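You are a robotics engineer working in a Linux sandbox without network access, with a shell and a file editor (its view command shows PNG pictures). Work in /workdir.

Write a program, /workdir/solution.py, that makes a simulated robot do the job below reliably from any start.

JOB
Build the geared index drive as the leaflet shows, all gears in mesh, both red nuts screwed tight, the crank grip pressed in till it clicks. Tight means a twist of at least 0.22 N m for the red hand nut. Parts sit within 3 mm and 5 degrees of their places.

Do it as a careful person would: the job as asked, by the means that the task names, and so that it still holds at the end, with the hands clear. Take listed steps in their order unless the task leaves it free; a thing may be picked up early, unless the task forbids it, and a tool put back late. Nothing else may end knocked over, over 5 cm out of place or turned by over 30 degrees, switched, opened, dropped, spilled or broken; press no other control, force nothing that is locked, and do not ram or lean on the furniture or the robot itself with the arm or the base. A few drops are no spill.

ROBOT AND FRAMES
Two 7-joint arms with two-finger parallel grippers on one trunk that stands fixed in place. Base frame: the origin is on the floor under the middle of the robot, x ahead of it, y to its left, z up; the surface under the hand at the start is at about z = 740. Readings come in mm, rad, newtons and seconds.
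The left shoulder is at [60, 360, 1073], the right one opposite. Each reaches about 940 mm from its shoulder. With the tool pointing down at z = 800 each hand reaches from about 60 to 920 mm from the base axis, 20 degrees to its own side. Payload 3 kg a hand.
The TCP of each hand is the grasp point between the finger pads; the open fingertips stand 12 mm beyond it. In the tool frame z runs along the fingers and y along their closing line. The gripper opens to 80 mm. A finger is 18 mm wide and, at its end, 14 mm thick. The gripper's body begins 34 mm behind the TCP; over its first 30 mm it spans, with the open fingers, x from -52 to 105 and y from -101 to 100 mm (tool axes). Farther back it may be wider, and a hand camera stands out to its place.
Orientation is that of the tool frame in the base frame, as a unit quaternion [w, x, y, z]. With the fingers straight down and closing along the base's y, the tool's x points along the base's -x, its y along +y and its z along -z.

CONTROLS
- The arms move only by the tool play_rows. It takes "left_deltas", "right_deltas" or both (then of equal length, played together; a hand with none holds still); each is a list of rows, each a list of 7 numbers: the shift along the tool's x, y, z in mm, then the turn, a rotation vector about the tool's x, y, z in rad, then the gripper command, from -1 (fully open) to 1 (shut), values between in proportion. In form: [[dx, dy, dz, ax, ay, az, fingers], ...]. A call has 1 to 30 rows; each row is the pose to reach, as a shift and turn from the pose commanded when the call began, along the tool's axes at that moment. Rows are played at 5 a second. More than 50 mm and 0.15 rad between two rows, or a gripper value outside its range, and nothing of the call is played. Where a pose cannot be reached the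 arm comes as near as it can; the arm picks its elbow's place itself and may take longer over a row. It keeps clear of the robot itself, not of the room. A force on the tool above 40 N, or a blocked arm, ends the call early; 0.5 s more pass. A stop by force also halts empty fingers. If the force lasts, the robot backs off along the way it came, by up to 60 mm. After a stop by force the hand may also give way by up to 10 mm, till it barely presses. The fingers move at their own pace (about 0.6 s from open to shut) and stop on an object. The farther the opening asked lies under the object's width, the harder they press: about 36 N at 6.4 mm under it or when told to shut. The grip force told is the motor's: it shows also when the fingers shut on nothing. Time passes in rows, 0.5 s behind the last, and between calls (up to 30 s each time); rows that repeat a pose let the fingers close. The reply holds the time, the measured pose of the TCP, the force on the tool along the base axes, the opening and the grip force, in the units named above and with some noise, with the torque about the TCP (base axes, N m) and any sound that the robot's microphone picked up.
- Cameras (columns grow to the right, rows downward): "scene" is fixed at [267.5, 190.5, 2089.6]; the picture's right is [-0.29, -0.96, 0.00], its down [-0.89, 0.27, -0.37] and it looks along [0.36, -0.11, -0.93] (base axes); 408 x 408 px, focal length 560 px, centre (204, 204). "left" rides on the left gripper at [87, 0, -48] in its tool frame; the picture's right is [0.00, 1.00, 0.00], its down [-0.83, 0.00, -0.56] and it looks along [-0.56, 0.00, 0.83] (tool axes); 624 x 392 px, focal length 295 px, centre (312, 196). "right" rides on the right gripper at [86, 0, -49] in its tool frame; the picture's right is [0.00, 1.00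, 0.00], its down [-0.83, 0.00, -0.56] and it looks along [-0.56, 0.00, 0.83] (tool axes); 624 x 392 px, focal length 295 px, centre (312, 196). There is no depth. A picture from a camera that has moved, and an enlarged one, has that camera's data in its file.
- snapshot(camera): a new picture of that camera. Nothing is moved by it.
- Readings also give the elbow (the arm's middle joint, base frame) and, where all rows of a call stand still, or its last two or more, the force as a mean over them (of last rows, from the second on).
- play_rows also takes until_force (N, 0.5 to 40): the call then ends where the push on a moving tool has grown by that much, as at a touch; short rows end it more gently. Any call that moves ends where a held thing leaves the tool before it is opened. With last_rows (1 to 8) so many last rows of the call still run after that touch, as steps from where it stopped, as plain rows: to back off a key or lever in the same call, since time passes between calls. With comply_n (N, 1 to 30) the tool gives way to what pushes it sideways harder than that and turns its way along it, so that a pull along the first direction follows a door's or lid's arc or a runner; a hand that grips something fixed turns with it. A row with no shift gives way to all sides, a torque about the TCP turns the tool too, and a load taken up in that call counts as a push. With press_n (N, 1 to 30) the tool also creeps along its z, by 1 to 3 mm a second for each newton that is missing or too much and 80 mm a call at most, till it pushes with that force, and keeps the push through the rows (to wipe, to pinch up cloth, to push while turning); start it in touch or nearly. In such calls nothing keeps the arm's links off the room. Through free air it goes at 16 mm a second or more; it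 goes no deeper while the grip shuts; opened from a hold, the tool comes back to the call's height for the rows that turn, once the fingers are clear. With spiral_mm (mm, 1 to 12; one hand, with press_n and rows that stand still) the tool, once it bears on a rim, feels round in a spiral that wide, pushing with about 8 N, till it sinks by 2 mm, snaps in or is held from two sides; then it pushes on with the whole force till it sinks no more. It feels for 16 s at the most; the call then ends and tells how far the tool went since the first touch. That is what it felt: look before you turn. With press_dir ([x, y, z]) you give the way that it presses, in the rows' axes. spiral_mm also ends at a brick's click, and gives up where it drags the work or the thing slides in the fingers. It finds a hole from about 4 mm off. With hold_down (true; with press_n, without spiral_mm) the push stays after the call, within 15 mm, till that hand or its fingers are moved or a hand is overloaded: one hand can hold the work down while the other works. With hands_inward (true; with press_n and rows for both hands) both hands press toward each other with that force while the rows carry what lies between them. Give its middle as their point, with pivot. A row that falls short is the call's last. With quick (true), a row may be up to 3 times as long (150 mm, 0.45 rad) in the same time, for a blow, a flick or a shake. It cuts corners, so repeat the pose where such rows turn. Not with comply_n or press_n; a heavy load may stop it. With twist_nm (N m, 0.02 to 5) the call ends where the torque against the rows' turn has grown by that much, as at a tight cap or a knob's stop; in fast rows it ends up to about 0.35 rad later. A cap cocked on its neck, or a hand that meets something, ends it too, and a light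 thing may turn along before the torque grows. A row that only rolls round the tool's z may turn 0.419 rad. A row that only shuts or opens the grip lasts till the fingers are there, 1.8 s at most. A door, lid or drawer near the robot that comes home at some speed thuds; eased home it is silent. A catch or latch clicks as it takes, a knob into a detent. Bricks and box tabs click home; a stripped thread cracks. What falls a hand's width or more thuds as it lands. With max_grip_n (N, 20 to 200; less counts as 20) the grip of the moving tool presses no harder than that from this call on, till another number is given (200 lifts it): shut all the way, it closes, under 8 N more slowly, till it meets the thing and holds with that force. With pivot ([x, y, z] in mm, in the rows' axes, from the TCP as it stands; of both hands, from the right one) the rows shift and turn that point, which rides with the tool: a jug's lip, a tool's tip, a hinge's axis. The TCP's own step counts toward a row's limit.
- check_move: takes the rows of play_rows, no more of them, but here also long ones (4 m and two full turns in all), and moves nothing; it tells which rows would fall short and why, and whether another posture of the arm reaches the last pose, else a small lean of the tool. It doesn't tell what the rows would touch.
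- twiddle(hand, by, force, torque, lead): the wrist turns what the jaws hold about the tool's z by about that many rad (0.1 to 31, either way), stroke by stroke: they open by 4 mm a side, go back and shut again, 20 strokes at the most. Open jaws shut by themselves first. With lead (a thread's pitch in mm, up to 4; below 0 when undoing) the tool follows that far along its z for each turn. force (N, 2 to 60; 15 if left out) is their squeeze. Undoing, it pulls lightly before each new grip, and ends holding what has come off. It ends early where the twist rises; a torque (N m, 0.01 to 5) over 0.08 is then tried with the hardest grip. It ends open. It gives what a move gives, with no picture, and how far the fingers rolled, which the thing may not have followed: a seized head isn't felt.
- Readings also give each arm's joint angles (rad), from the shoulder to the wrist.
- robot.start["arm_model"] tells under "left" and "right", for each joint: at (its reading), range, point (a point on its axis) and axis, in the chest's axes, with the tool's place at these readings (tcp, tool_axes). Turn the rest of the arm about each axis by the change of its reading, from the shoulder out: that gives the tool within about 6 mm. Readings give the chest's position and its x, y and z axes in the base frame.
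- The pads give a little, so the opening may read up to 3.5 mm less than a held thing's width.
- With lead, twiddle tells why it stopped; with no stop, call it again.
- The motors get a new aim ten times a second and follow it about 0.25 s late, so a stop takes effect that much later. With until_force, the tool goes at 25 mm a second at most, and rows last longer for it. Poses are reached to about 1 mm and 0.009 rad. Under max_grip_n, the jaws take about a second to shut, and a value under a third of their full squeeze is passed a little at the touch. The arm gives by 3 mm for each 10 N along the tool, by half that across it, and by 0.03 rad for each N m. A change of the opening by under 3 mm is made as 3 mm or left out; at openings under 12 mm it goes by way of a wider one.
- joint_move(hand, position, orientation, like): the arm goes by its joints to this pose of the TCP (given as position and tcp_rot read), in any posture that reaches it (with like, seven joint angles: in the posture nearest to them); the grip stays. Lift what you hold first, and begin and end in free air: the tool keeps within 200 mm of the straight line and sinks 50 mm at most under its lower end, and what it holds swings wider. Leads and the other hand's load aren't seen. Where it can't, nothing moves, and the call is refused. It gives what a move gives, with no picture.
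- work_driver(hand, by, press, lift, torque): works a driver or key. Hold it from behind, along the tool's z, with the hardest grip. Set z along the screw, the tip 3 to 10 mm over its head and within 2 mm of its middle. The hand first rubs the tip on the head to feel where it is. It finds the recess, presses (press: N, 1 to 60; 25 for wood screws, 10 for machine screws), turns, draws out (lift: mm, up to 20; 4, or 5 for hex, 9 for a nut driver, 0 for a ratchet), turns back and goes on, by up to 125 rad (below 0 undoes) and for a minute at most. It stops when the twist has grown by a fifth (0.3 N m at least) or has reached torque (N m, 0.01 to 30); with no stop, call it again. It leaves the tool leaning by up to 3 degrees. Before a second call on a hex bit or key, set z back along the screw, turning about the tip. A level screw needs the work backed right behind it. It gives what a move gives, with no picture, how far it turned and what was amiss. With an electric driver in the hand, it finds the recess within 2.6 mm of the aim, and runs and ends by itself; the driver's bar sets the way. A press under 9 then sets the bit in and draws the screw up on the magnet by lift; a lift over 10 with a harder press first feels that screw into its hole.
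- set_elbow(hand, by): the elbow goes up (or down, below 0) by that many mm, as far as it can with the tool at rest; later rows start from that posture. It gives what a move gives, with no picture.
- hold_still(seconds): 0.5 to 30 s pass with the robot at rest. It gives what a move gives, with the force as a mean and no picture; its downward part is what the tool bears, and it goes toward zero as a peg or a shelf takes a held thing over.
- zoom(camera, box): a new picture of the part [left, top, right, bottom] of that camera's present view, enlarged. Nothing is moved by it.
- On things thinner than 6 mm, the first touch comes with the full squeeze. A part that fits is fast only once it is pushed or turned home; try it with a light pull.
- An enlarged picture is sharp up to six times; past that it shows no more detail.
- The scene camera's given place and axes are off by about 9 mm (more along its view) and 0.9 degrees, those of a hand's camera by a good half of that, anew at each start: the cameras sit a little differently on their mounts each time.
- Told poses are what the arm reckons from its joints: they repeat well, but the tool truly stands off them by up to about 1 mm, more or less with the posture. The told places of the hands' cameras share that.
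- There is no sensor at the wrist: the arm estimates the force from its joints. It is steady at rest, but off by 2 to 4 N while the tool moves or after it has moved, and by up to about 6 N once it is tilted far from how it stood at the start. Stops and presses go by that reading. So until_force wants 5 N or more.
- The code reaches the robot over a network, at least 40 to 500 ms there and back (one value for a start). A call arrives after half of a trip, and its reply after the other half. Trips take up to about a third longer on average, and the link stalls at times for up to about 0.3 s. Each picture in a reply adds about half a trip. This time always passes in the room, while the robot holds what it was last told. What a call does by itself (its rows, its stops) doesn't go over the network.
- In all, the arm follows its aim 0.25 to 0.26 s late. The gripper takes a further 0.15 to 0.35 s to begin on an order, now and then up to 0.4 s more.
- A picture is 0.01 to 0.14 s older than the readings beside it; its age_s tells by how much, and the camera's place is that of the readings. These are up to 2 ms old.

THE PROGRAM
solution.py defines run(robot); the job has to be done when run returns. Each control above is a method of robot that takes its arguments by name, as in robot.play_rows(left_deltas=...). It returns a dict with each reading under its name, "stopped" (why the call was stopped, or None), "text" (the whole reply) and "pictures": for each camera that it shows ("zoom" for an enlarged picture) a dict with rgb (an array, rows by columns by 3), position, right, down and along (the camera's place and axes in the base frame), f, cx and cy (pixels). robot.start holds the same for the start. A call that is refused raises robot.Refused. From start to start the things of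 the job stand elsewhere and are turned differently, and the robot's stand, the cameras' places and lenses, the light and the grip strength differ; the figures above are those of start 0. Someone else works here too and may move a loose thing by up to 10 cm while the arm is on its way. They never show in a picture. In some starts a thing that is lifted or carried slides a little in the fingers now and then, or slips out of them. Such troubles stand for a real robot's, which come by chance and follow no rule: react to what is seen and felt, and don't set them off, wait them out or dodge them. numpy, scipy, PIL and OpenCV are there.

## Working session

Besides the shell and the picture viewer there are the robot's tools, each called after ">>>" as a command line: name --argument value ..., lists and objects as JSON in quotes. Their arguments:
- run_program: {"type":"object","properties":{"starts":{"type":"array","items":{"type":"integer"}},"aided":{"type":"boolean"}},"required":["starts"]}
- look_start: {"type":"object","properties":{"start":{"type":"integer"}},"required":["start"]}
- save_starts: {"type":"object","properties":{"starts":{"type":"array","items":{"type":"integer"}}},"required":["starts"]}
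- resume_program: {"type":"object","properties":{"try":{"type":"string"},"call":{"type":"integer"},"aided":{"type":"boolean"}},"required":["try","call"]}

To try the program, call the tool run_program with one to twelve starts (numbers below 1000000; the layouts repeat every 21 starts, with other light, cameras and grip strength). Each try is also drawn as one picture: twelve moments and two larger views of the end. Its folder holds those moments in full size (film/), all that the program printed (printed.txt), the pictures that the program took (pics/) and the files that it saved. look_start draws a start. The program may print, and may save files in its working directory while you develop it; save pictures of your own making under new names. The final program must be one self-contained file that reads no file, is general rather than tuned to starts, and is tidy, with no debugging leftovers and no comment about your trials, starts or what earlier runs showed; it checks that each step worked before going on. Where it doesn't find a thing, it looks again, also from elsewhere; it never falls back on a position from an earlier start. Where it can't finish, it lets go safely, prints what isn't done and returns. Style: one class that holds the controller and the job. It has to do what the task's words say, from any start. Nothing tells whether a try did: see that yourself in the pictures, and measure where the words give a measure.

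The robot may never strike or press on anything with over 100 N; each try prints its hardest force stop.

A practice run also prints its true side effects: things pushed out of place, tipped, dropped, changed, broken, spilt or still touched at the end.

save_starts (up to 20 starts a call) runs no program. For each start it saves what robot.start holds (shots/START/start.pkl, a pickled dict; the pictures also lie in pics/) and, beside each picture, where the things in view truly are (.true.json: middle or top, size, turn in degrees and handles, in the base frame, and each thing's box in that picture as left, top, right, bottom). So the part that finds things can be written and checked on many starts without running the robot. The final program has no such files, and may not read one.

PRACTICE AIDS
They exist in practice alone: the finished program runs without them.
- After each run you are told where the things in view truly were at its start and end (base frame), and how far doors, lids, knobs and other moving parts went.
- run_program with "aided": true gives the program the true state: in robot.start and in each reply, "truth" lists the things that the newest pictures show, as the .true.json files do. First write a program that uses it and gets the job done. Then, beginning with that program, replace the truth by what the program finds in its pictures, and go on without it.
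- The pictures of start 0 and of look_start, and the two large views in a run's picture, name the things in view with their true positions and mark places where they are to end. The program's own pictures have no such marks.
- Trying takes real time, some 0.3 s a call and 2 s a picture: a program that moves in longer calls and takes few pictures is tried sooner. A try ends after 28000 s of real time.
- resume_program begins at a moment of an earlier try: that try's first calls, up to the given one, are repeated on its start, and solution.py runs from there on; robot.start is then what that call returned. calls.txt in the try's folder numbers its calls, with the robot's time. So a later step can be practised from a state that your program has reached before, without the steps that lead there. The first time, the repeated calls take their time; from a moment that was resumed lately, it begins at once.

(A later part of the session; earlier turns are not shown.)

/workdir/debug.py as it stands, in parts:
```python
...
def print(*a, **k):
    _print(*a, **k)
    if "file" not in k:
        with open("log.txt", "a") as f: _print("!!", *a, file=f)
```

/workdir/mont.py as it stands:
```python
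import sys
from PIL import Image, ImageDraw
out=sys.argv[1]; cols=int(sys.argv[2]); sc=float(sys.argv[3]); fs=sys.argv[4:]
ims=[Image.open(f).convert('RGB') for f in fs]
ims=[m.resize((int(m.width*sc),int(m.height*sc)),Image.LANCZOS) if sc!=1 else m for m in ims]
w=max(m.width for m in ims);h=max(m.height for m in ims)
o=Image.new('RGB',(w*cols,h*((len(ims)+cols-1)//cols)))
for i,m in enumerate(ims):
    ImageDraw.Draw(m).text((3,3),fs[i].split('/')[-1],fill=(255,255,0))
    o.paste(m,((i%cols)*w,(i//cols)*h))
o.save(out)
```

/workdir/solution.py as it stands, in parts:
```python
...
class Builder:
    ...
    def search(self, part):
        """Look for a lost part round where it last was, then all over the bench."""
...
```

>>> run_program --starts '[2100,2101,2102,2103,2104,2105,2106,2107,2108,2109,2110,2111]' --aided false

```text
start 2100: the program ran to its end; ended at 1583 s after 680 calls; force stops 0; side effects: none; picture: runs/034_start2100/film.png
truly, at the start (base frame, mm): short white spacer middle [655.0, 321.0, 753.0], turned -73.0 degrees; short white spacer middle [638.0, 378.0, 753.0], turned -73.0 degrees; tall blue spacer middle [620.0, 436.0, 759.0], turned -73.0 degrees; middle gear middle [644.0, -158.0, 752.0], turned -103.0 degrees; crank gear middle [895.0, 292.0, 760.0], turned -98.0 degrees; walnut pinion middle [648.0, -308.0, 746.0], turned -109.0 degrees; marked index gear middle [796.0, -334.0, 752.0], turned -88.0 degrees; beech pillar middle [717.0, 339.0, 771.0], turned -73.0 degrees; beech pillar middle [700.0, 397.0, 771.0], turned -73.0 degrees; cherry bridge middle [861.0, 22.0, 746.0], turned -91.0 degrees; crank arm middle [848.0, 401.0, 746.0], turned -87.0 degrees; red hand nut middle [765.0, -174.0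, 749.0], turned -60.0 degrees; red hand nut middle [828.0, -179.0, 749.0], turned -69.0 degrees; crank grip middle [683.0, 454.0, 771.0], turned -73.0 degrees; peg board middle [668.0, 390.0, 751.0], turned -73.0 degrees; drive base middle [730.0, 70.0, 785.0], turned -90.0 degrees
truly, at the end (base frame, mm): middle gear middle [749.0, 114.0, 778.0], turned 179.0 degrees; crank gear middle [687.0, 150.0, 786.0], turned -74.0 degrees; walnut pinion middle [749.0, 114.0, 784.0], turned -91.0 degrees; marked index gear middle [749.0, 30.0, 791.0], turned -83.0 degrees; beech pillar middle [749.0, 181.0, 780.0], turned -81.0 degrees; beech pillar middle [749.0, -49.0, 780.0], turned -157.0 degrees; cherry bridge middle [749.0, 66.0, 809.0], turned -90.0 degrees; crank arm middle [683.0, 163.0, 800.0], turned 106.0 degrees; red hand nut middle [749.0, 181.0, 824.0], turned 5.0 degrees; red hand nut middle [749.0, -49.0, 824.0], turned -57.0 degrees; crank grip middle [678.0, 180.0, 816.0], turned -87.0 degrees; peg board middle [668.0, 390.0, 751.0], turned -73.0 degrees
Trouble: the pinion isn't where it was seen
Trouble: the index gear slipped out of the fingers
Trouble: the crank arm slipped out of the fingers
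Trouble: the crank arm can't be fitted as it is held
The drive is built.

start 2101: the program ran to its end; ended at 1331 s after 606 calls; force stops 0; side effects: none; picture: runs/034_start2101/film.png
truly, at the start (base frame, mm): short white spacer middle [564.0, 281.0, 753.0], turned -95.0 degrees; short white spacer middle [569.0, 341.0, 753.0], turned -95.0 degrees; tall blue spacer middle [574.0, 401.0, 759.0], turned -95.0 degrees; middle gear middle [680.0, -161.0, 752.0], turned -79.0 degrees; crank gear middle [823.0, 317.0, 760.0], turned -86.0 degrees; walnut pinion middle [575.0, -316.0, 746.0], turned -94.0 degrees; marked index gear middle [811.0, -330.0, 752.0], turned -109.0 degrees; beech pillar middle [628.0, 276.0, 771.0], turned -95.0 degrees; beech pillar middle [633.0, 336.0, 771.0], turned -95.0 degrees; cherry bridge middle [865.0, 87.0, 746.0], turned -91.0 degrees; crank arm middle [761.0, 431.0, 746.0], turned -73.0 degrees; red hand nut middle [819.0, -124.0, 749.0], turned -72.0 degrees; red hand nut middle [801.0, -212.0, 749.0], turned -72.0 degrees; crank grip middle [638.0, 395.0, 771.0], turned -95.0 degrees; drive base middle [730.0, 70.0, 785.0], turned -90.0 degrees; peg board middle [601.0, 341.0, 751.0], turned -95.0 degrees
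truly, at the end (base frame, mm): middle gear middle [750.0, 114.0, 778.0], turned 91.0 degrees; crank gear middle [688.0, 150.0, 786.0], turned -75.0 degrees; walnut pinion middle [750.0, 114.0, 784.0], turned -88.0 degrees; marked index gear middle [750.0, 30.0, 791.0], turned -75.0 degrees; beech pillar middle [750.0, 181.0, 780.0], turned -110.0 degrees; beech pillar middle [750.0, -49.0, 780.0], turned -169.0 degrees; cherry bridge middle [750.0, 66.0, 809.0], turned -90.0 degrees; crank arm middle [684.0, 163.0, 800.0], turned 105.0 degrees; red hand nut middle [750.0, 181.0, 824.0], turned -113.0 degrees; red hand nut middle [750.0, -49.0, 824.0], turned -58.0 degrees; crank grip middle [679.0, 180.0, 816.0], turned -106.0 degrees; peg board middle [601.0, 341.0, 751.0], turned -95.0 degrees
Trouble: the nut isn't where it was seen
The drive is built.

start 2102: the program ran to its end; ended at 1331 s after 588 calls; force stops 0; side effects: none; picture: runs/034_start2102/film.png
truly, at the start (base frame, mm): short white spacer middle [588.0, 330.0, 753.0], turned -102.0 degrees; short white spacer middle [600.0, 389.0, 753.0], turned -102.0 degrees; tall blue spacer middle [612.0, 448.0, 759.0], turned -102.0 degrees; middle gear middle [608.0, -163.0, 752.0], turned -63.0 degrees; crank gear middle [787.0, 275.0, 760.0], turned -81.0 degrees; walnut pinion middle [636.0, -332.0, 746.0], turned -84.0 degrees; marked index gear middle [836.0, -289.0, 752.0], turned -101.0 degrees; beech pillar middle [652.0, 317.0, 771.0], turned -102.0 degrees; beech pillar middle [664.0, 376.0, 771.0], turned -102.0 degrees; cherry bridge middle [877.0, 42.0, 746.0], turned -87.0 degrees; crank arm middle [891.0, 386.0, 746.0], turned -100.0 degrees; red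 hand nut middle [717.0, -158.0, 749.0], turned -79.0 degrees; red hand nut middle [802.0, -146.0, 749.0], turned -128.0 degrees; crank grip middle [676.0, 434.0, 771.0], turned -102.0 degrees; peg board middle [632.0, 385.0, 751.0], turned -102.0 degrees; drive base middle [730.0, 70.0, 785.0], turned -90.0 degrees
truly, at the end (base frame, mm): middle gear middle [750.0, 114.0, 778.0], turned -90.0 degrees; crank gear middle [688.0, 150.0, 786.0], turned -77.0 degrees; walnut pinion middle [750.0, 114.0, 784.0], turned 0.0 degrees; marked index gear middle [750.0, 30.0, 791.0], turned -84.0 degrees; beech pillar middle [751.0, -49.0, 780.0], turned 155.0 degrees; beech pillar middle [750.0, 181.0, 780.0], turned -129.0 degrees; cherry bridge middle [751.0, 65.0, 809.0], turned -90.0 degrees; crank arm middle [685.0, 163.0, 800.0], turned 103.0 degrees; red hand nut middle [750.0, 181.0, 824.0], turned -116.0 degrees; crank grip middle [681.0, 180.0, 816.0], turned -116.0 degrees; peg board middle [632.0, 385.0, 751.0], turned -102.0 degrees
Trouble: the bridge slipped out of the fingers
The drive is built.

start 2103: the program ran to its end; ended at 1259 s after 582 calls; force stops 0; side effects: none; picture: runs/034_start2103/film.png
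truly, at the start (base frame, mm): short white spacer middle [594.0, 294.0, 753.0], turned -83.0 degrees; short white spacer middle [587.0, 353.0, 753.0], turned -83.0 degrees; tall blue spacer middle [580.0, 413.0, 759.0], turned -83.0 degrees; middle gear middle [685.0, -179.0, 752.0], turned -91.0 degrees; crank gear middle [795.0, 288.0, 760.0], turned -106.0 degrees; walnut pinion middle [684.0, -321.0, 746.0], turned -97.0 degrees; marked index gear middle [847.0, -305.0, 752.0], turned -79.0 degrees; beech pillar middle [659.0, 301.0, 771.0], turned -83.0 degrees; beech pillar middle [652.0, 361.0, 771.0], turned -83.0 degrees; cherry bridge middle [877.0, 82.0, 746.0], turned -82.0 degrees; crank arm middle [832.0, 421.0, 746.0], turned -104.0 degrees; red hand nut middle [864.0, -97.0, 749.0], turned -93.0 degrees; red hand nut middle [781.0, -158.0, 749.0], turned -91.0 degrees; crank grip middle [645.0, 421.0, 771.0], turned -83.0 degrees; drive base middle [730.0, 70.0, 785.0], turned -90.0 degrees; peg board middle [619.0, 360.0, 751.0], turned -83.0 degrees
truly, at the end (base frame, mm): middle gear middle [749.0, 114.0, 778.0], turned -90.0 degrees; crank gear middle [687.0, 150.0, 786.0], turned -77.0 degrees; walnut pinion middle [749.0, 114.0, 784.0], turned -90.0 degrees; marked index gear middle [749.0, 30.0, 791.0], turned -24.0 degrees; beech pillar middle [750.0, 180.0, 780.0], turned -83.0 degrees; beech pillar middle [750.0, -49.0, 780.0], turned -173.0 degrees; cherry bridge middle [750.0, 66.0, 809.0], turned -90.0 degrees; crank arm middle [684.0, 163.0, 800.0], turned 103.0 degrees; red hand nut middle [749.0, 181.0, 824.0], turned 66.0 degrees; red hand nut middle [749.0, -49.0, 824.0], turned -58.0 degrees; crank grip middle [680.0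, 180.0, 817.0], turned -98.0 degrees; peg board middle [619.0, 359.0, 751.0], turned -83.0 degrees
The drive is built.

start 2104: the program ran to its end; ended at 1241 s after 571 calls; force stops 0; side effects: none; picture: runs/034_start2104/film.png
truly, at the start (base frame, mm): short white spacer middle [598.0, 309.0, 753.0], turned -94.0 degrees; short white spacer middle [603.0, 369.0, 753.0], turned -94.0 degrees; tall blue spacer middle [607.0, 428.0, 759.0], turned -94.0 degrees; middle gear middle [619.0, -166.0, 752.0], turned -48.0 degrees; crank gear middle [847.0, 312.0, 760.0], turned -63.0 degrees; walnut pinion middle [661.0, -315.0, 746.0], turned -78.0 degrees; marked index gear middle [834.0, -332.0, 752.0], turned -63.0 degrees; beech pillar middle [663.0, 304.0, 771.0], turned -94.0 degrees; beech pillar middle [668.0, 364.0, 771.0], turned -94.0 degrees; cherry bridge middle [865.0, 24.0, 746.0], turned -96.0 degrees; crank arm middle [815.0, 427.0, 746.0], turned -104.0 degrees; red hand nut middle [792.0, -119.0, 749.0], turned -78.0 degrees; red hand nut middle [861.0, -144.0, 749.0], turned -102.0 degrees; crank grip middle [672.0, 424.0, 771.0], turned -94.0 degrees; peg board middle [635.0, 369.0, 751.0], turned -94.0 degrees; drive base middle [730.0, 70.0, 785.0], turned -90.0 degrees
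truly, at the end (base frame, mm): middle gear middle [749.0, 114.0, 778.0], turned -90.0 degrees; crank gear middle [687.0, 150.0, 786.0], turned -76.0 degrees; walnut pinion middle [749.0, 114.0, 784.0], turned -90.0 degrees; marked index gear middle [749.0, 30.0, 791.0], turned -24.0 degrees; beech pillar middle [749.0, -50.0, 780.0], turned 175.0 degrees; beech pillar middle [749.0, 181.0, 780.0], turned -129.0 degrees; cherry bridge middle [749.0, 66.0, 809.0], turned -90.0 degrees; crank arm middle [683.0, 163.0, 800.0], turned 104.0 degrees; red hand nut middle [749.0, 181.0, 824.0], turned -112.0 degrees; crank grip middle [679.0, 180.0, 817.0], turned -110.0 degrees; peg board middle [635.0, 369.0, 751.0], turned -94.0 degrees
The drive is built.

start 2105: the program ran to its end; ended at 1411 s after 585 calls; force stops 0; side effects: none; picture: runs/034_start2105/film.png
truly, at the start (base frame, mm): short white spacer middle [606.0, 324.0, 753.0], turned -101.0 degrees; short white spacer middle [617.0, 383.0, 753.0], turned -101.0 degrees; tall blue spacer middle [628.0, 442.0, 759.0], turned -101.0 degrees; middle gear middle [618.0, -171.0, 752.0], turned -53.0 degrees; crank gear middle [799.0, 283.0, 760.0], turned -101.0 degrees; walnut pinion middle [713.0, -351.0, 746.0], turned -43.0 degrees; marked index gear middle [845.0, -309.0, 752.0], turned -85.0 degrees; beech pillar middle [670.0, 312.0, 771.0], turned -101.0 degrees; beech pillar middle [681.0, 371.0, 771.0], turned -101.0 degrees; cherry bridge middle [868.0, 36.0, 746.0], turned -90.0 degrees; crank arm middle [771.0, 413.0, 746.0], turned -78.0 degrees; red hand nut middle [725.0, -175.0, 749.0], turned -74.0 degrees; red hand nut middle [865.0, -134.0, 749.0],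 turned -60.0 degrees; crank grip middle [692.0, 430.0, 771.0], turned -101.0 degrees; drive base middle [730.0, 70.0, 785.0], turned -90.0 degrees; peg board middle [650.0, 379.0, 751.0], turned -101.0 degrees
truly, at the end (base frame, mm): middle gear middle [750.0, 114.0, 778.0], turned -89.0 degrees; crank gear middle [688.0, 150.0, 786.0], turned -166.0 degrees; walnut pinion middle [750.0, 114.0, 784.0], turned 0.0 degrees; marked index gear middle [750.0, 30.0, 791.0], turned -84.0 degrees; beech pillar middle [750.0, -49.0, 780.0], turned 166.0 degrees; beech pillar middle [750.0, 181.0, 780.0], turned -127.0 degrees; cherry bridge middle [750.0, 66.0, 809.0], turned -90.0 degrees; crank arm middle [685.0, 163.0, 800.0], turned 104.0 degrees; red hand nut middle [750.0, 181.0, 824.0], turned -53.0 degrees; red hand nut middle [750.0, -49.0, 824.0], turned -59.0 degrees; crank grip middle [680.0, 180.0, 817.0], turned -114.0 degrees; peg board middle [651.0, 380.0, 751.0], turned -101.0 degrees
The drive is built.

start 2106: the program ran to its end; ended at 1267 s after 582 calls; force stops 0; side effects: none; picture: runs/034_start2106/film.png
truly, at the start (base frame, mm): short white spacer middle [667.0, 274.0, 753.0], turned -79.0 degrees; short white spacer middle [655.0, 333.0, 753.0], turned -79.0 degrees; tall blue spacer middle [644.0, 392.0, 759.0], turned -79.0 degrees; middle gear middle [673.0, -153.0, 752.0], turned -99.0 degrees; crank gear middle [820.0, 312.0, 760.0], turned -88.0 degrees; walnut pinion middle [668.0, -305.0, 746.0], turned -69.0 degrees; marked index gear middle [818.0, -328.0, 752.0], turned -111.0 degrees; beech pillar middle [731.0, 287.0, 771.0], turned -79.0 degrees; beech pillar middle [719.0, 346.0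, 771.0], turned -79.0 degrees; cherry bridge middle [896.0, 157.0, 746.0], turned -85.0 degrees; crank arm middle [826.0, 405.0, 746.0], turned -116.0 degrees; red hand nut middle [810.0, -194.0, 749.0], turned -122.0 degrees; red hand nut middle [888.0, -95.0, 749.0], turned -68.0 degrees; crank grip middle [707.0, 404.0, 771.0], turned -79.0 degrees; drive base middle [730.0, 70.0, 785.0], turned -90.0 degrees; peg board middle [687.0, 342.0, 751.0], turned -79.0 degrees
truly, at the end (base frame, mm): middle gear middle [750.0, 114.0, 778.0], turned 0.0 degrees; crank gear middle [687.0, 150.0, 786.0], turned -76.0 degrees; walnut pinion middle [750.0, 114.0, 784.0], turned -90.0 degrees; marked index gear middle [750.0, 30.0, 791.0], turned -73.0 degrees; beech pillar middle [750.0, 180.0, 780.0], turned -81.0 degrees; beech pillar middle [750.0, -50.0, 780.0], turned -168.0 degrees; cherry bridge middle [749.0, 65.0, 809.0], turned -90.0 degrees; crank arm middle [684.0, 163.0, 800.0], turned 104.0 degrees; red hand nut middle [750.0, -49.0, 824.0], turned -116.0 degrees; red hand nut middle [750.0, 181.0, 824.0], turned 64.0 degrees; crank grip middle [680.0, 180.0, 816.0], turned -93.0 degrees; peg board middle [687.0, 342.0, 751.0], turned -79.0 degrees
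Trouble: the pinion isn't where it was seen
The drive is built.

start 2107: the program ran to its end; ended at 1436 s after 574 calls; force stops 0; side effects: none; picture: runs/034_start2107/film.png
truly, at the start (base frame, mm): short white spacer middle [564.0, 280.0, 753.0], turned -94.0 degrees; short white spacer middle [568.0, 339.0, 753.0], turned -94.0 degrees; tall blue spacer middle [572.0, 399.0, 759.0], turned -94.0 degrees; middle gear middle [680.0, -174.0, 752.0], turned -75.0 degrees; crank gear middle [748.0, 310.0, 760.0], turned -107.0 degrees; walnut pinion middle [605.0, -295.0, 746.0], turned -110.0 degrees; marked index gear middle [833.0, -306.0, 752.0], turned -87.0 degrees; beech pillar middle [628.0, 275.0, 771.0], turned -94.0 degrees; beech pillar middle [633.0, 335.0, 771.0], turned -94.0 degrees; cherry bridge middle [880.0, 57.0, 746.0], turned -99.0 degrees; crank arm middle [776.0, 411.0, 746.0], turned -104.0 degrees; red hand nut middle [781.0, -160.0, 749.0], turned -87.0 degrees; red hand nut middle [874.0, -135.0, 749.0], turned -94.0 degrees; crank grip middle [637.0, 394.0, 771.0], turned -94.0 degrees; peg board middle [601.0, 339.0, 751.0], turned -94.0 degrees; drive base middle [730.0, 70.0, 785.0], turned -90.0 degrees
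truly, at the end (base frame, mm): middle gear middle [749.0, 114.0, 778.0], turned 90.0 degrees; crank gear middle [687.0, 150.0, 786.0], turned -76.0 degrees; walnut pinion middle [749.0, 113.0, 784.0], turned -90.0 degrees; marked index gear middle [749.0, 30.0, 791.0], turned -84.0 degrees; beech pillar middle [749.0, 181.0, 780.0], turned -109.0 degrees; beech pillar middle [749.0, -49.0, 780.0], turned -169.0 degrees; cherry bridge middle [749.0, 67.0, 809.0], turned -90.0 degrees; crank arm middle [683.0, 163.0, 800.0], turned 104.0 degrees; red hand nut middle [749.0, 181.0, 824.0], turned -113.0 degrees; red hand nut middle [749.0, -49.0, 824.0], turned -116.0 degrees; crank grip middle [679.0, 180.0, 816.0], turned -110.0 degrees; peg board middle [600.0, 340.0, 751.0], turned -94.0 degrees
The drive is built.

start 2108: the program ran to its end; ended at 1280 s after 586 calls; force stops 0; side effects: none; picture: runs/034_start2108/film.png
truly, at the start (base frame, mm): short white spacer middle [617.0, 318.0, 753.0], turned -77.0 degrees; short white spacer middle [603.0, 376.0, 753.0], turned -77.0 degrees; tall blue spacer middle [589.0, 435.0, 759.0], turned -77.0 degrees; middle gear middle [653.0, -199.0, 752.0], turned -82.0 degrees; crank gear middle [829.0, 291.0, 760.0], turned -89.0 degrees; walnut pinion middle [696.0, -347.0, 746.0], turned -85.0 degrees; marked index gear middle [810.0, -310.0, 752.0], turned -86.0 degrees; beech pillar middle [680.0, 333.0, 771.0], turned -77.0 degrees; beech pillar middle [666.0, 391.0, 771.0], turned -77.0 degrees; cherry bridge middle [896.0, 81.0, 746.0], turned -98.0 degrees; crank arm middle [932.0, 321.0, 746.0], turned -69.0 degrees; red hand nut middle [820.0, -181.0, 749.0], turned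 -83.0 degrees; red hand nut middle [744.0, -195.0, 749.0], turned -89.0 degrees; crank grip middle [652.0, 450.0, 771.0], turned -77.0 degrees; drive base middle [730.0, 70.0, 785.0], turned -90.0 degrees; peg board middle [634.0, 386.0, 751.0], turned -77.0 degrees
truly, at the end (base frame, mm): middle gear middle [750.0, 114.0, 778.0], turned 92.0 degrees; crank gear middle [687.0, 150.0, 786.0], turned -77.0 degrees; walnut pinion middle [750.0, 113.0, 784.0], turned -89.0 degrees; marked index gear middle [750.0, 30.0, 791.0], turned -84.0 degrees; beech pillar middle [750.0, 181.0, 780.0], turned -84.0 degrees; beech pillar middle [750.0, -49.0, 780.0], turned -156.0 degrees; cherry bridge middle [750.0, 66.0, 809.0], turned -90.0 degrees; crank arm middle [684.0, 163.0, 800.0], turned 103.0 degrees; red hand nut middle [750.0, 181.0, 824.0], turned -116.0 degrees; red hand nut middle [750.0, -49.0, 824.0], turned -117.0 degrees; crank grip middle [680.0, 180.0, 817.0], turned -109.0 degrees; peg board middle [634.0, 385.0, 751.0], turned -77.0 degrees
The drive is built.

start 2109: the program ran to its end; ended at 1392 s after 607 calls; force stops 0; side effects: none; picture: runs/034_start2109/film.png
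truly, at the start (base frame, mm): short white spacer middle [627.0, 318.0, 753.0], turned -85.0 degrees; short white spacer middle [622.0, 378.0, 753.0], turned -85.0 degrees; tall blue spacer middle [617.0, 437.0, 759.0], turned -85.0 degrees; middle gear middle [684.0, -169.0, 752.0], turned -83.0 degrees; crank gear middle [888.0, 295.0, 760.0], turned -72.0 degrees; walnut pinion middle [687.0, -317.0, 746.0], turned -97.0 degrees; marked index gear middle [826.0, -282.0, 752.0], turned -89.0 degrees; beech pillar middle [692.0, 323.0, 771.0], turned -85.0 degrees; beech pillar middle [687.0, 383.0, 771.0], turned -85.0 degrees; cherry bridge middle [866.0, 97.0, 746.0], turned -83.0 degrees; crank arm middle [788.0, 356.0, 746.0], turned -114.0 degrees; red hand nut middle [856.0, -96.0, 749.0], turned -72.0 degrees; red hand nut middle [827.0, -172.0, 749.0], turned -85.0 degrees; crank grip middle [682.0, 443.0, 771.0], turned -85.0 degrees; peg board middle [654.0, 383.0, 751.0], turned -85.0 degrees; drive base middle [730.0, 70.0, 785.0], turned -90.0 degrees
truly, at the end (base frame, mm): middle gear middle [750.0, 114.0, 778.0], turned 90.0 degrees; crank gear middle [687.0, 150.0, 786.0], turned -77.0 degrees; walnut pinion middle [750.0, 113.0, 784.0], turned -90.0 degrees; marked index gear middle [750.0, 30.0, 791.0], turned -84.0 degrees; beech pillar middle [749.0, 181.0, 780.0], turned -100.0 degrees; beech pillar middle [750.0, -49.0, 780.0], turned -175.0 degrees; cherry bridge middle [750.0, 66.0, 809.0], turned -90.0 degrees; crank arm middle [684.0, 163.0, 800.0], turned 103.0 degrees; red hand nut middle [750.0, 181.0, 824.0], turned -117.0 degrees; crank grip middle [680.0, 180.0, 816.0], turned -98.0 degrees; peg board middle [654.0, 383.0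, 751.0], turned -85.0 degrees
The drive is built.

start 2110: the program ran to its end; ended at 1217 s after 560 calls; force stops 0; side effects: none; picture: runs/034_start2110/film.png
truly, at the start (base frame, mm): short white spacer middle [668.0, 274.0, 753.0], turned -87.0 degrees; short white spacer middle [665.0, 334.0, 753.0], turned -87.0 degrees; tall blue spacer middle [661.0, 394.0, 759.0], turned -87.0 degrees; middle gear middle [660.0, -148.0, 752.0], turned -90.0 degrees; crank gear middle [874.0, 225.0, 760.0], turned -64.0 degrees; walnut pinion middle [640.0, -265.0, 746.0], turned -72.0 degrees; marked index gear middle [855.0, -301.0, 752.0], turned -83.0 degrees; beech pillar middle [733.0, 277.0, 771.0], turned -87.0 degrees; beech pillar middle [729.0, 337.0, 771.0], turned -87.0 degrees; cherry bridge middle [863.0, 38.0, 746.0], turned -85.0 degrees; crank arm middle [808.0, 411.0, 746.0], turned -90.0 degrees; red hand nut middle [819.0, -170.0, 749.0], turned -105.0 degrees; red hand nut middle [749.0, -115.0, 749.0], turned -76.0 degrees; crank grip middle [726.0, 397.0, 771.0], turned -87.0 degrees; drive base middle [730.0, 70.0, 785.0], turned -90.0 degrees; peg board middle [697.0, 338.0, 751.0], turned -87.0 degrees
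truly, at the end (base frame, mm): middle gear middle [749.0, 114.0, 778.0], turned -179.0 degrees; crank gear middle [687.0, 150.0, 786.0], turned -78.0 degrees; walnut pinion middle [749.0, 114.0, 784.0], turned -89.0 degrees; marked index gear middle [750.0, 30.0, 791.0], turned -84.0 degrees; beech pillar middle [749.0, 182.0, 780.0], turned -83.0 degrees; beech pillar middle [750.0, -49.0, 780.0], turned -159.0 degrees; cherry bridge middle [749.0, 66.0, 809.0], turned -90.0 degrees; crank arm middle [684.0, 163.0, 800.0], turned 102.0 degrees; red hand nut middle [750.0, -49.0, 824.0], turned -117.0 degrees; red hand nut middle [749.0, 181.0, 824.0], turned -177.0 degrees; crank grip middle [680.0, 180.0, 817.0], turned -103.0 degrees; peg board middle [697.0, 338.0, 751.0], turned -87.0 degrees
The drive is built.

start 2111: the program ran to its end; ended at 1362 s after 579 calls; force stops 0; side effects: none; picture: runs/034_start2111/film.png
truly, at the start (base frame, mm): short white spacer middle [620.0, 305.0, 753.0], turned -103.0 degrees; short white spacer middle [634.0, 363.0, 753.0], turned -103.0 degrees; tall blue spacer middle [648.0, 422.0, 759.0], turned -103.0 degrees; middle gear middle [644.0, -178.0, 752.0], turned -50.0 degrees; crank gear middle [841.0, 310.0, 760.0], turned -59.0 degrees; walnut pinion middle [643.0, -309.0, 746.0], turned -53.0 degrees; marked index gear middle [791.0, -312.0, 752.0], turned -85.0 degrees; beech pillar middle [683.0, 290.0, 771.0], turned -103.0 degrees; beech pillar middle [697.0, 348.0, 771.0], turned -103.0 degrees; cherry bridge middle [862.0, 100.0, 746.0], turned -90.0 degrees; crank arm middle [849.0, 396.0, 746.0], turned -70.0 degrees; red hand nut middle [757.0, -187.0, 749.0],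 turned -106.0 degrees; red hand nut middle [863.0, -109.0, 749.0], turned -101.0 degrees; crank grip middle [711.0, 407.0, 771.0], turned -103.0 degrees; peg board middle [666.0, 358.0, 751.0], turned -103.0 degrees; drive base middle [730.0, 70.0, 785.0], turned -90.0 degrees
truly, at the end (base frame, mm): middle gear middle [749.0, 113.0, 778.0], turned 90.0 degrees; crank gear middle [687.0, 150.0, 786.0], turned -77.0 degrees; walnut pinion middle [749.0, 113.0, 784.0], turned 0.0 degrees; marked index gear middle [749.0, 30.0, 791.0], turned -84.0 degrees; beech pillar middle [749.0, 181.0, 780.0], turned -103.0 degrees; beech pillar middle [749.0, -49.0, 780.0], turned 157.0 degrees; cherry bridge middle [750.0, 66.0, 809.0], turned -90.0 degrees; crank arm middle [684.0, 163.0, 800.0], turned 103.0 degrees; red hand nut middle [749.0, 181.0, 824.0], turned -115.0 degrees; crank grip middle [680.0, 180.0, 817.0], turned -119.0 degrees; peg board middle [666.0, 358.0, 751.0], turned -103.0 degrees
Trouble: the nut has moved
The drive is built.
```

```bash
cd /workdir && cmp solution.py final_v1.py && cmp solution.py runs/034_start2111/solution.py && echo same && cat > chk.py <<'E'
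import sys,glob,json,re,numpy as np
from PIL import Image
run=sys.argv[1]; hidden=sys.argv[2:]
for d in sorted(glob.glob(f'runs/{run}_start*')):
    L=[l.split() for l in open(d+'/calls.txt') if l[0].isdigit()]
    seq=''.join({'snapshot':'S','zoom':'Z','hold_still':'h','play_rows':'p','twiddle':'T'}.get(l[-1],'?') for l in L)
    m=re.search(r'((?:p{7,12}hSZZ)+)p*$',seq)
    print(d,'seating rounds',m.group(1).count('SZZ') if m else None,'twiddles',seq.count('T'))
tiles=[]
for s in hidden:
    fs=sorted(glob.glob(f'runs/{run}_start{s}/pics/*.json'),key=lambda f:int(re.search(r'/(\d+)_',f.split('pics')[1]).group(1)))
    ok=[]
    for f in fs:
        if 'scene' in f: continue
        d=json.load(open(f)); p=np.array([749.5,-49,830])-d['position']
        z=p@d['along']; u=d['cx']+d['f']*(p@d['right'])/z; v=d['cy']+d['f']*(p@d['down'])/z
        im=Image.open(f.replace('.json','.png'))
        if z>0 and 25<u<im.width-25 and 25<v<im.height-25: ok.append(f.replace('.json','.png'))
    tiles+=ok[-1:]
open('/tmp/l.txt','w').write(' '.join(tiles)); print(tiles)
E
python chk.py 034 2102 2104 2109 2111 && python mont.py /tmp/nuts.png 2 0.8 $(cat /tmp/l.txt); for d in runs/034_start*; do ls $d/pics/*_left.png | sort -t/ -k4 -n | tail -1; done > /tmp/e.txt; python mont.py /tmp/ends_c.png 3 0.7 $(cat /tmp/e.txt)
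```

```text
same
runs/034_start2100 seating rounds 1 twiddles 6
runs/034_start2101 seating rounds 2 twiddles 6
runs/034_start2102 seating rounds 2 twiddles 6
runs/034_start2103 seating rounds 1 twiddles 6
runs/034_start2104 seating rounds 2 twiddles 6
runs/034_start2105 seating rounds 2 twiddles 6
runs/034_start2106 seating rounds 1 twiddles 6
runs/034_start2107 seating rounds 1 twiddles 6
runs/034_start2108 seating rounds 2 twiddles 6
runs/034_start2109 seating rounds 2 twiddles 6
runs/034_start2110 seating rounds 1 twiddles 6
runs/034_start2111 seating rounds 1 twiddles 6
['runs/034_start2102/pics/544_zoom.png', 'runs/034_start2104/pics/546_zoom.png', 'runs/034_start2109/pics/585_zoom.png', 'runs/034_start2111/pics/567_zoom.png']
```

View /tmp/nuts.png

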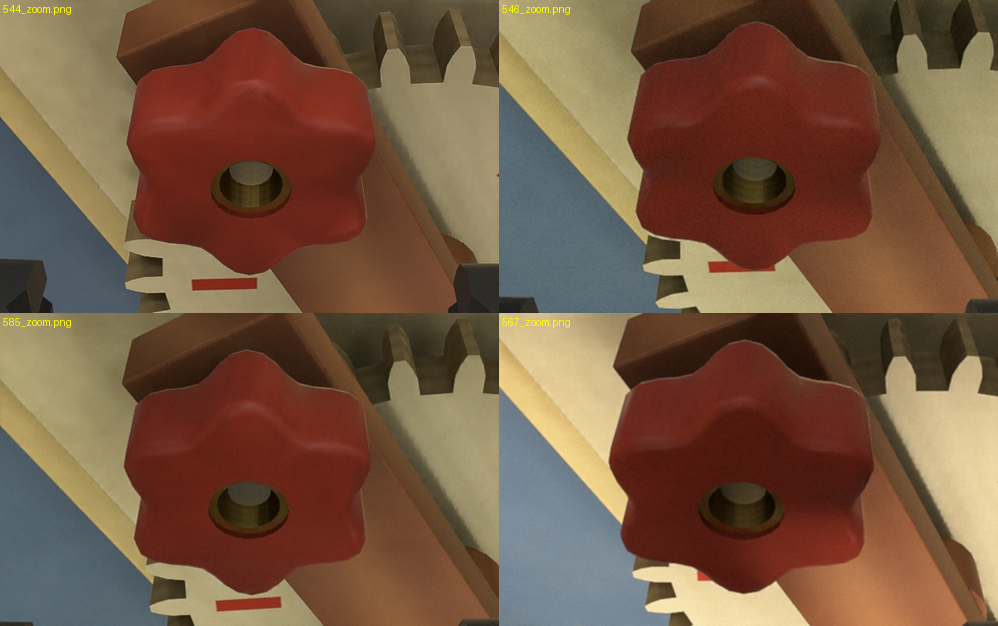

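View /tmp/ends_c.png

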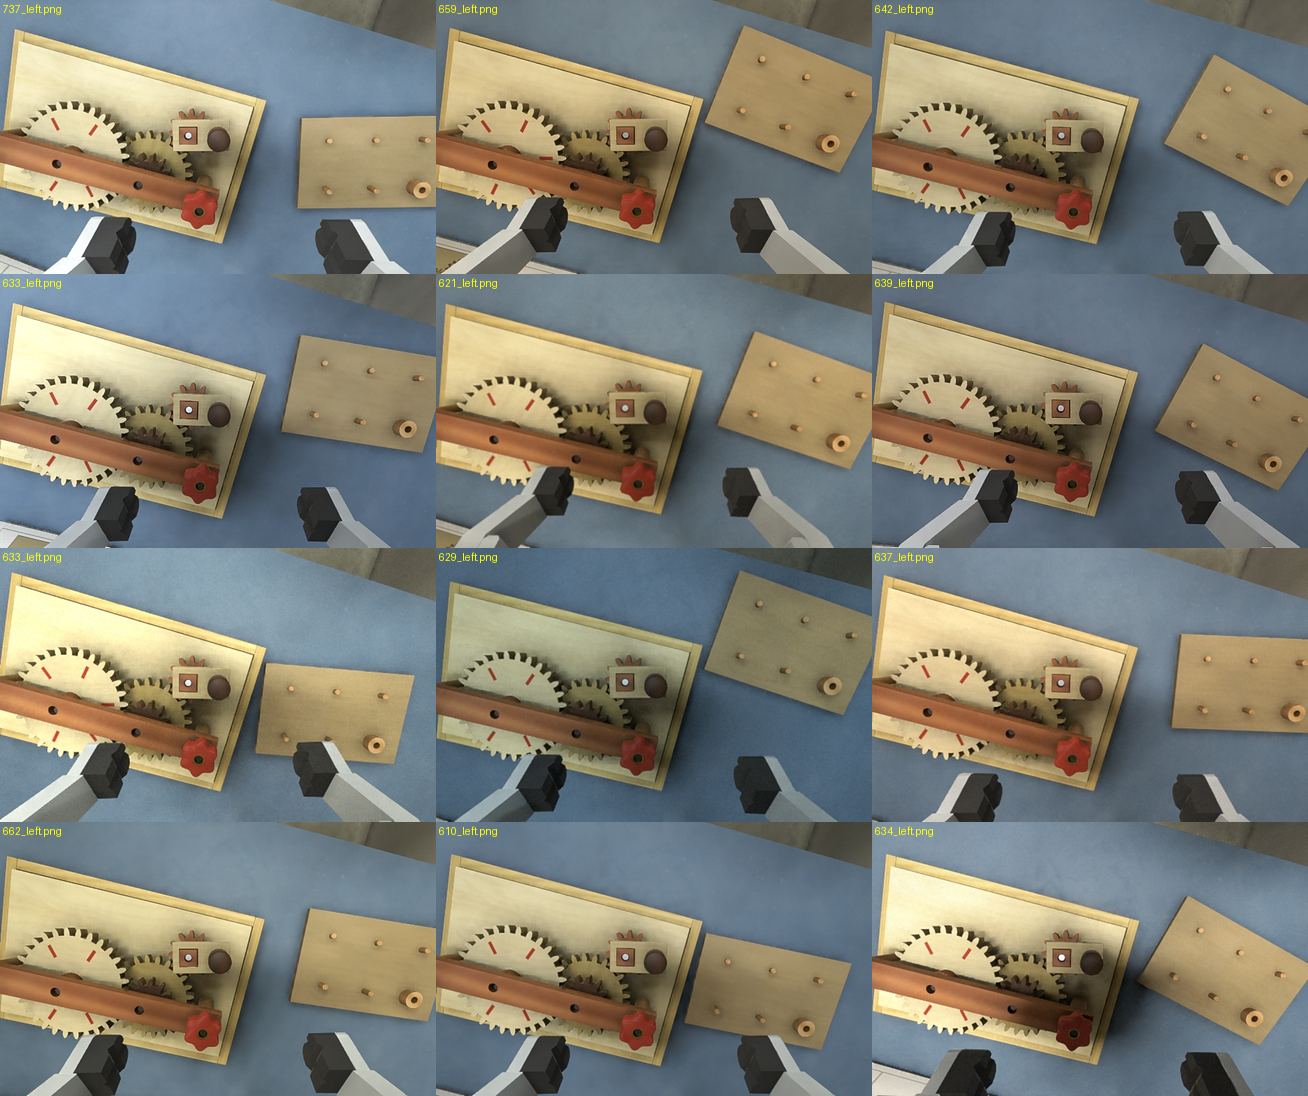

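```bash
cd /workdir && python - <<'E'
import glob,json,re,numpy as np
from PIL import Image
tiles=[]
for run in ('033_start14','034_start2101','034_start2106'):
    fs=sorted(glob.glob(f'runs/{run}/pics/*.json'),key=lambda f:int(re.search(r'/(\d+)_',f.split('pics')[1]).group(1)))
    out=[]
    for f in fs:
        if 'scene' in f: continue
        d=json.load(open(f)); n=int(re.search(r'/(\d+)_',f.split('pics')[1]).group(1))
        if 230<n<400: out.append((f.split('/')[-1][:-5],np.round(d['position']).astype(int).tolist(),int(d['f'])))
    print(run); [print('  ',o) for o in out]
E
```

```text
033_start14
   ('231_zoom', [629, 135, 910], 1752)
   ('234_zoom', [603, 127, 908], 646)
   ('245_zoom', [604, 127, 889], 838)
   ('249_zoom', [567, -332, 830], 776)
   ('259_zoom', [490, 33, 825], 664)
   ('267_zoom', [512, 72, 831], 885)
   ('278_zoom', [688, 176, 891], 1521)
   ('281_zoom', [688, 176, 889], 748)
   ('292_zoom', [688, 175, 873], 889)
   ('296_zoom', [697, -348, 825], 394)
   ('307_right', [717, -43, 936], 295)
   ('308_zoom', [717, -43, 936], 1752)
   ('311_zoom', [674, -25, 906], 376)
   ('325_zoom', [675, -26, 869], 400)
   ('329_zoom', [581, 326, 872], 980)
   ('340_left', [667, 205, 941], 295)
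   ('341_zoom', [667, 205, 941], 1770)
   ('344_zoom', [666, 203, 938], 730)
   ('355_zoom', [667, 204, 919], 1227)
   ('359_zoom', [554, 361, 856], 917)
   ('370_left', [750, 48, 923], 295)
   ('371_zoom', [750, 48, 923], 1770)
   ('374_zoom', [750, 47, 921], 713)
   ('386_zoom', [749, 49, 900], 1101)
   ('390_zoom', [757, 340, 830], 821)
034_start2101
   ('236_zoom', [750, 19, 866], 527)
   ('239_zoom', [740, 310, 859], 771)
   ('250_left', [628, 135, 912], 295)
   ('251_zoom', [628, 135, 912], 1770)
   ('254_zoom', [605, 129, 910], 611)
   ('265_zoom', [603, 128, 892], 814)
   ('269_zoom', [491, -332, 831], 818)
   ('280_zoom', [501, 46, 825], 688)
   ('281_zoom', [501, 46, 825], 493)
   ('290_zoom', [501, 133, 831], 808)
   ('300_zoom', [690, 174, 893], 1410)
   ('303_zoom', [690, 174, 890], 680)
   ('315_zoom', [689, 174, 875], 825)
   ('319_zoom', [717, -348, 827], 419)
   ('331_right', [670, 23, 937], 295)
   ('332_zoom', [670, 23, 937], 1770)
   ('335_zoom', [673, -24, 908], 398)
   ('355_zoom', [677, -28, 870], 417)
   ('360_zoom', [544, 276, 873], 948)
   ('370_left', [668, 204, 943], 295)
   ('371_zoom', [668, 204, 943], 1770)
   ('374_zoom', [667, 203, 940], 700)
   ('386_zoom', [668, 205, 922], 1217)
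   ('389_zoom', [540, 335, 856], 880)
034_start2106
   ('231_zoom', [606, 126, 910], 472)
   ('242_zoom', [601, 126, 893], 825)
   ('247_zoom', [581, -314, 831], 803)
   ('251_right', [598, -174, 961], 295)
   ('254_right', [600, -438, 960], 295)
   ('257_right', [519, -306, 962], 295)
   ('258_zoom', [519, -306, 962], 1652)
   ('262_zoom', [656, -261, 831], 825)
   ('273_zoom', [492, 32, 825], 692)
   ('281_zoom', [514, 72, 831], 803)
   ('292_zoom', [689, 175, 893], 1405)
   ('295_zoom', [690, 175, 890], 680)
   ('307_zoom', [690, 177, 875], 825)
   ('311_zoom', [722, -342, 826], 423)
   ('323_right', [669, 22, 936], 295)
   ('324_zoom', [669, 22, 936], 1752)
   ('327_zoom', [675, -27, 908], 405)
   ('347_zoom', [676, -31, 871], 429)
   ('351_zoom', [647, 310, 873], 953)
   ('361_left', [690, 197, 942], 295)
   ('362_zoom', [690, 197, 942], 1770)
   ('365_zoom', [667, 205, 937], 688)
   ('377_zoom', [668, 205, 918], 1192)
   ('380_zoom', [624, 346, 855], 880)
   ('390_left', [724, 43, 923], 295)
   ('391_zoom', [724, 43, 923], 1770)
   ('394_zoom', [726, 43, 919], 664)
```

```bash
cd /workdir && grep -h "index gear" runs/030_start151/log.txt runs/030_start148/log.txt runs/030_start150/log.txt | cut -c1-200; for d in runs/029_start1*; do echo $d $(tail -1 $d/truth.txt | tr ';' '\n' | grep "index"); grep "hold index\|relocate index\|fitted index" $d/log.txt | cut -c1-170; done
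```

```text
[76 149s]  spot index gear [((0.95), ([ 833., -330.,  741.])), ((0.94), ([ 833., -330.,  741.])), ((0.92), ([ 833., -330.,  741.]))]
[254 486s]  direct index gear 4.22 right 12 <832.7 -330.3 767.7 yaw 177.0 lean 168.0>
[258 496s] o028 relocate index gear 0.91 <832.9 -330.3 740.5 yaw 57.0 lean 0.0>
[272 525s] o031 hold index gear 0.83 <749.6 33.1 850.5 yaw 96.1 lean 0.2> moved [-0.75  1.    0.25] [-0.04  0.    0.3 ] width 28.20
[294 564s] o032 fitted index gear 0.82 <748.2 32.4 779.5 yaw 145.2 lean 0.0> local <38.6 19.3 21.5 yaw -124.8 lean 0.0> 3
[76 126s]  spot index gear [((0.94), ([ 810., -330.,  740.])), ((0.94), ([ 811., -330.,  740.])), ((0.94), ([ 811., -330.,  740.]))]
[256 433s]  direct index gear 4.29 right 12 <810.1 -330.3 767.4 yaw -168.9 lean 168.0>
[260 441s] o028 relocate index gear 0.93 <810.1 -330.4 740.8 yaw 11.1 lean 0.0>
[276 468s] o031 hold index gear 0.89 <750.9 28.0 851.4 yaw 42.7 lean 0.2> moved [-0.42 -0.66  0.07] [-1.4   0.11 -6.7 ] width 27.40
[286 489s] o032 fitted index gear 0.92 <750.5 28.9 779.7 yaw 36.4 lean 0.0> local <39.2 20.0 21.2 yaw 126.4 lean 0.0> 1
[76 140s]  spot index gear [((0.93), ([ 845., -306.,  741.])), ((0.91), ([ 844., -306.,  741.])), ((0.89), ([ 845., -305.,  741.]))]
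[172 335s]  spot index gear []
[270 530s]  direct index gear 4.53 right 12 <844.6 -305.5 768.3 yaw 161.2 lean 168.0>
[274 539s] o031 relocate index gear 0.89 <846.3 -305.2 740.9 yaw 41.2 lean 0.0>
[289 565s] o034 hold index gear 0.84 <750.6 29.6 851.9 yaw 89.5 lean 0.1> moved [ 0.29  0.07 -0.08] [1.3  0.03 6.32] width 27.40
[299 588s] o035 fitted index gear 0.89 <750.5 29.0 779.8 yaw 95.1 lean 0.0> local <39.6 19.8 21.2 yaw -174.7 lean 0.0> 1
runs/029_start126 marked index gear [749.0, 30.0, 791.0] y-84 t0
[281 502s] o030 relocate index gear 0.92 <794.9 -333.1 740.4 yaw 31.9 lean 0.0>
[295 528s] o033 hold index gear 0.83 <749.3 32.0 850.7 yaw 36.0 lean 0.3> moved [0.   0.38 0.12] [-0.06  0.11 -0.01] width 29.50
[305 541s] o034 fitted index gear 0.90 <749.2 31.2 779.0 yaw 36.1 lean 0.0> local <39.0 20.1 21.0 yaw 126.0 lean 0.0> 1
runs/029_start127 marked index gear [749.0, 30.0, 791.0] y-71 t0
[294 560s] o032 relocate index gear 0.91 <810.9 -331.0 740.8 yaw 10.9 lean 0.0>
[309 586s] o035 hold index gear 0.87 <750.2 28.9 850.4 yaw 30.6 lean 0.1> moved [ 0.54 -0.05  0.18] [ 1.17 -0.12  5.01] width 27.40
[319 609s] o036 fitted index gear 0.88 <750.6 29.1 779.7 yaw 48.5 lean 0.0> local <39.6 19.9 21.7 yaw 138.6 lean 0.0> 1
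runs/029_start128 marked index gear [750.0, 30.0, 791.0] y-72 t0
[258 419s] o028 relocate index gear 0.92 <834.7 -289.1 740.5 yaw 19.2 lean 0.0>
[273 444s] o031 hold index gear 0.86 <750.5 30.1 851.0 yaw 30.1 lean 0.1> moved [-0.55 -0.48  0.47] [1.21 0.13 5.59] width 27.40
[283 466s] o032 fitted index gear 0.90 <749.8 30.3 779.4 yaw 47.8 lean 0.0> local <38.9 20.0 21.1 yaw 137.9 lean 0.0> 1
runs/029_start129 marked index gear [749.0, 30.0, 791.0] y-36 t0
[277 535s] o030 relocate index gear 0.93 <845.4 -304.4 740.4 yaw 41.2 lean 0.0>
[293 566s] o033 hold index gear 0.86 <749.8 31.5 851.6 yaw 101.4 lean 0.3> moved [-0.77  0.7   0.24] [-1.15  0.06 -5.33] width 27.30
[303 591s] o034 fitted index gear 0.92 <748.5 30.2 779.2 yaw 143.8 lean 0.0> local <39.2 19.3 21.2 yaw -126.1 lean 0.0> 1
runs/029_start130 marked index gear [749.0, 30.0, 791.0] y-30 t0
[257 480s] o028 relocate index gear 0.90 <833.0 -331.4 740.7 yaw 57.0 lean 0.0>
[271 507s] o031 hold index gear 0.84 <749.1 31.5 851.3 yaw 95.2 lean 0.1> moved [-0.31  0.58  0.12] [0.08 0.15 0.27] width 28.30
[281 522s] o032 fitted index gear 0.80 <749.3 31.2 779.9 yaw 149.2 lean 0.0> local <38.9 19.7 21.6 yaw -120.6 lean 0.0> 3
runs/029_start131 marked index gear [749.0, 30.0, 791.0] y-84 t0
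[280 508s] o031 relocate index gear 0.84 <845.0 -308.3 741.1 yaw 35.4 lean 0.0>
[294 534s] o034 hold index gear 0.74 <750.3 31.4 852.0 yaw 35.9 lean 0.2> moved [ 0.15 -0.29  0.2 ] [-0.02  0.13 -0.  ] width 29.60
[304 548s] o035 fitted index gear 0.82 <750.0 31.6 779.9 yaw 36.3 lean 0.0> local <38.7 20.2 20.9 yaw 126.3 lean 0.0> 1
runs/029_start132 marked index gear [749.0, 30.0, 791.0] y-72 t0
[281 518s] o031 relocate index gear 0.91 <818.1 -327.3 740.7 yaw 9.5 lean 0.0>
[297 546s] o034 hold index gear 0.85 <750.7 31.8 851.8 yaw 31.3 lean 0.1> moved [ 0.16 -0.11  0.17] [0.97 0.01 4.45] width 27.50
[307 574s] o035 fitted index gear 0.89 <749.5 31.6 779.5 yaw 48.0 lean 0.0> local <39.1 19.4 21.1 yaw 137.9 lean 0.0> 1
runs/029_start133 marked index gear [750.0, 30.0, 791.0] y-84 t0
[261 506s] o028 relocate index gear 0.93 <832.0 -307.4 740.9 yaw 33.2 lean 0.0>
[275 534s] o031 hold index gear 0.83 <750.1 30.1 851.6 yaw 36.0 lean 0.2> moved [-0.23 -0.43  0.02] [ 0.01  0.12 -0.07] width 29.50
[285 549s] o032 fitted index gear 0.92 <748.9 30.1 779.6 yaw 36.0 lean 0.0> local <38.9 19.7 20.8 yaw 126.1 lean 0.0> 1
runs/029_start134 marked index gear [749.0, 30.0, 791.0] y-36 t0
[281 462s] o031 relocate index gear 0.90 <809.3 -310.4 740.7 yaw 33.8 lean 0.0>
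[303 530s] o034 relocate index gear 0.87 <788.0 -110.8 752.1 yaw -16.7 lean 10.4>
[318 554s] o037 hold index gear 0.87 <748.6 31.7 851.4 yaw 41.2 lean 0.2> moved [-0.64  0.42  0.57] [-1.36 -0.16 -5.03] width 27.40
[328 574s] o038 fitted index gear 0.89 <748.5 31.5 779.5 yaw 83.7 lean 0.0> local <38.6 20.0 21.1 yaw 173.8 lean 0.0> 1
runs/029_start135 marked index gear [749.0, 30.0, 791.0] y-84 t0
[280 467s] o030 relocate index gear 0.92 <825.0 -282.0 740.8 yaw 31.0 lean 0.0>
[294 490s] o033 hold index gear 0.82 <747.6 31.4 851.7 yaw 36.3 lean 0.5> moved [-0.15 -0.01 -0.06] [-0.    0.2  -0.04] width 29.50
[304 503s] o034 fitted index gear 0.91 <747.3 31.4 779.6 yaw 36.2 lean 0.0> local <39.1 19.6 20.6 yaw 126.1 lean 0.0> 1
runs/029_start136 marked index gear [750.0, 29.0, 791.0] y-84 t0
[282 458s] o031 relocate index gear 0.89 <855.1 -300.5 740.7 yaw 36.6 lean 0.0>
[296 479s] o034 hold index gear 0.79 <750.8 31.8 851.1 yaw 36.0 lean 0.2> moved [-0.28  0.2   0.18] [-0.13  0.18 -0.04] width 29.50
[306 492s] o035 fitted index gear 0.88 <750.5 31.8 779.2 yaw 36.0 lean 0.0> local <38.6 20.3 20.7 yaw 126.0 lean 0.0> 1
```

```bash
cd /workdir && python mont.py /tmp/ix.png 2 1 runs/033_start14/pics/{311,325}_zoom.png runs/034_start2101/pics/{335,355}_zoom.png runs/034_start2106/pics/{327,347}_zoom.png; sed -n '/o031 hold index/,/o032 fitted index/p' runs/030_start151/log.txt | cut -c1-170
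```

```text
[272 525s] o031 hold index gear 0.83 <749.6 33.1 850.5 yaw 96.1 lean 0.2> moved [-0.75  1.    0.25] [-0.04  0.    0.3 ] width 28.20
[274 528s]    close 38 [ 0.27  0.41 37.67] [ 0.06 -0.25 -0.11]
[275 529s]    close 35.50 [-0.33 -0.09 35.77] [ 0.06 -0.25 -0.11]
[276 530s]    close 33.50 [-0.53  0.01 33.47] [ 0.06 -0.25 -0.11]
[276 530s]  lined up [-0.65 -0.02 33.47] [ 0.06 -0.25 -0.11] short 0
   <278 play_rows> stopped in row 11 (right hand): the force on the tool changed by as much as was asked; the commanded pose now lies on the row's line, as far along as t
[278 536s]  lowered [ 0.35 -0.52  9.97] [0.2, -2.0, 2.1] [0.15, -0.02, 0.23]
[280 539s]  eased 0 [-0.25  0.18 15.37] <748.2 31.3 821.9 yaw -142.3 lean 168.0> [-0.2, -1.2, 0.3]
   <281 play_rows> stopped in row 6 (right hand): the force on the tool changed by as much as was asked; the commanded pose now lies on the row's line, as far along as th
[281 541s]  lowered [ 0.05 -0.22  9.57] [-0.5, -2.9, 0.4] [0.15, -0.14, 0.09]
[283 544s]  eased 1 [-0.25  0.18 14.67] <748.2 31.3 821.2 yaw -145.0 lean 168.0> [0.0, -1.1, 0.4]
   <284 play_rows> stopped in row 6 (right hand): the force on the tool changed by as much as was asked; the commanded pose now lies on the row's line, as far along as th
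[284 546s]  lowered [ 0.15 -0.22  9.87] [1.6, -0.5, 2.4] [0.02, 0.07, 0.16]
[286 550s]  eased 2 [ 0.05 -0.12 14.27] <748.5 31.0 820.8 yaw -140.4 lean 167.8> [-1.8, -3.6, 0.6]
   <287 play_rows> stopped in row 6 (right hand): the force on the tool changed by as much as was asked; the commanded pose now lies on the row's line, as far along as th
[287 552s]  lowered [ 0.25 -0.32  9.47] [0.8, -1.8, 1.8] [0.29, 0.0, 0.2]
[289 557s]  eased 3 [-0.25  0.38 14.87] <748.2 31.5 821.4 yaw -146.9 lean 167.9> [1.4, -0.5, 0.3]
[290 559s]  lowered [-0.15  0.08  0.37] [-1.0, -2.3, 2.5] [0.14, -0.12, 0.15]
[294 564s] o032 fitted index gear 0.82 <748.2 32.4 779.5 yaw 145.2 lean 0.0> local <38.6 19.3 21.5 yaw -124.8 lean 0.0> 3
```

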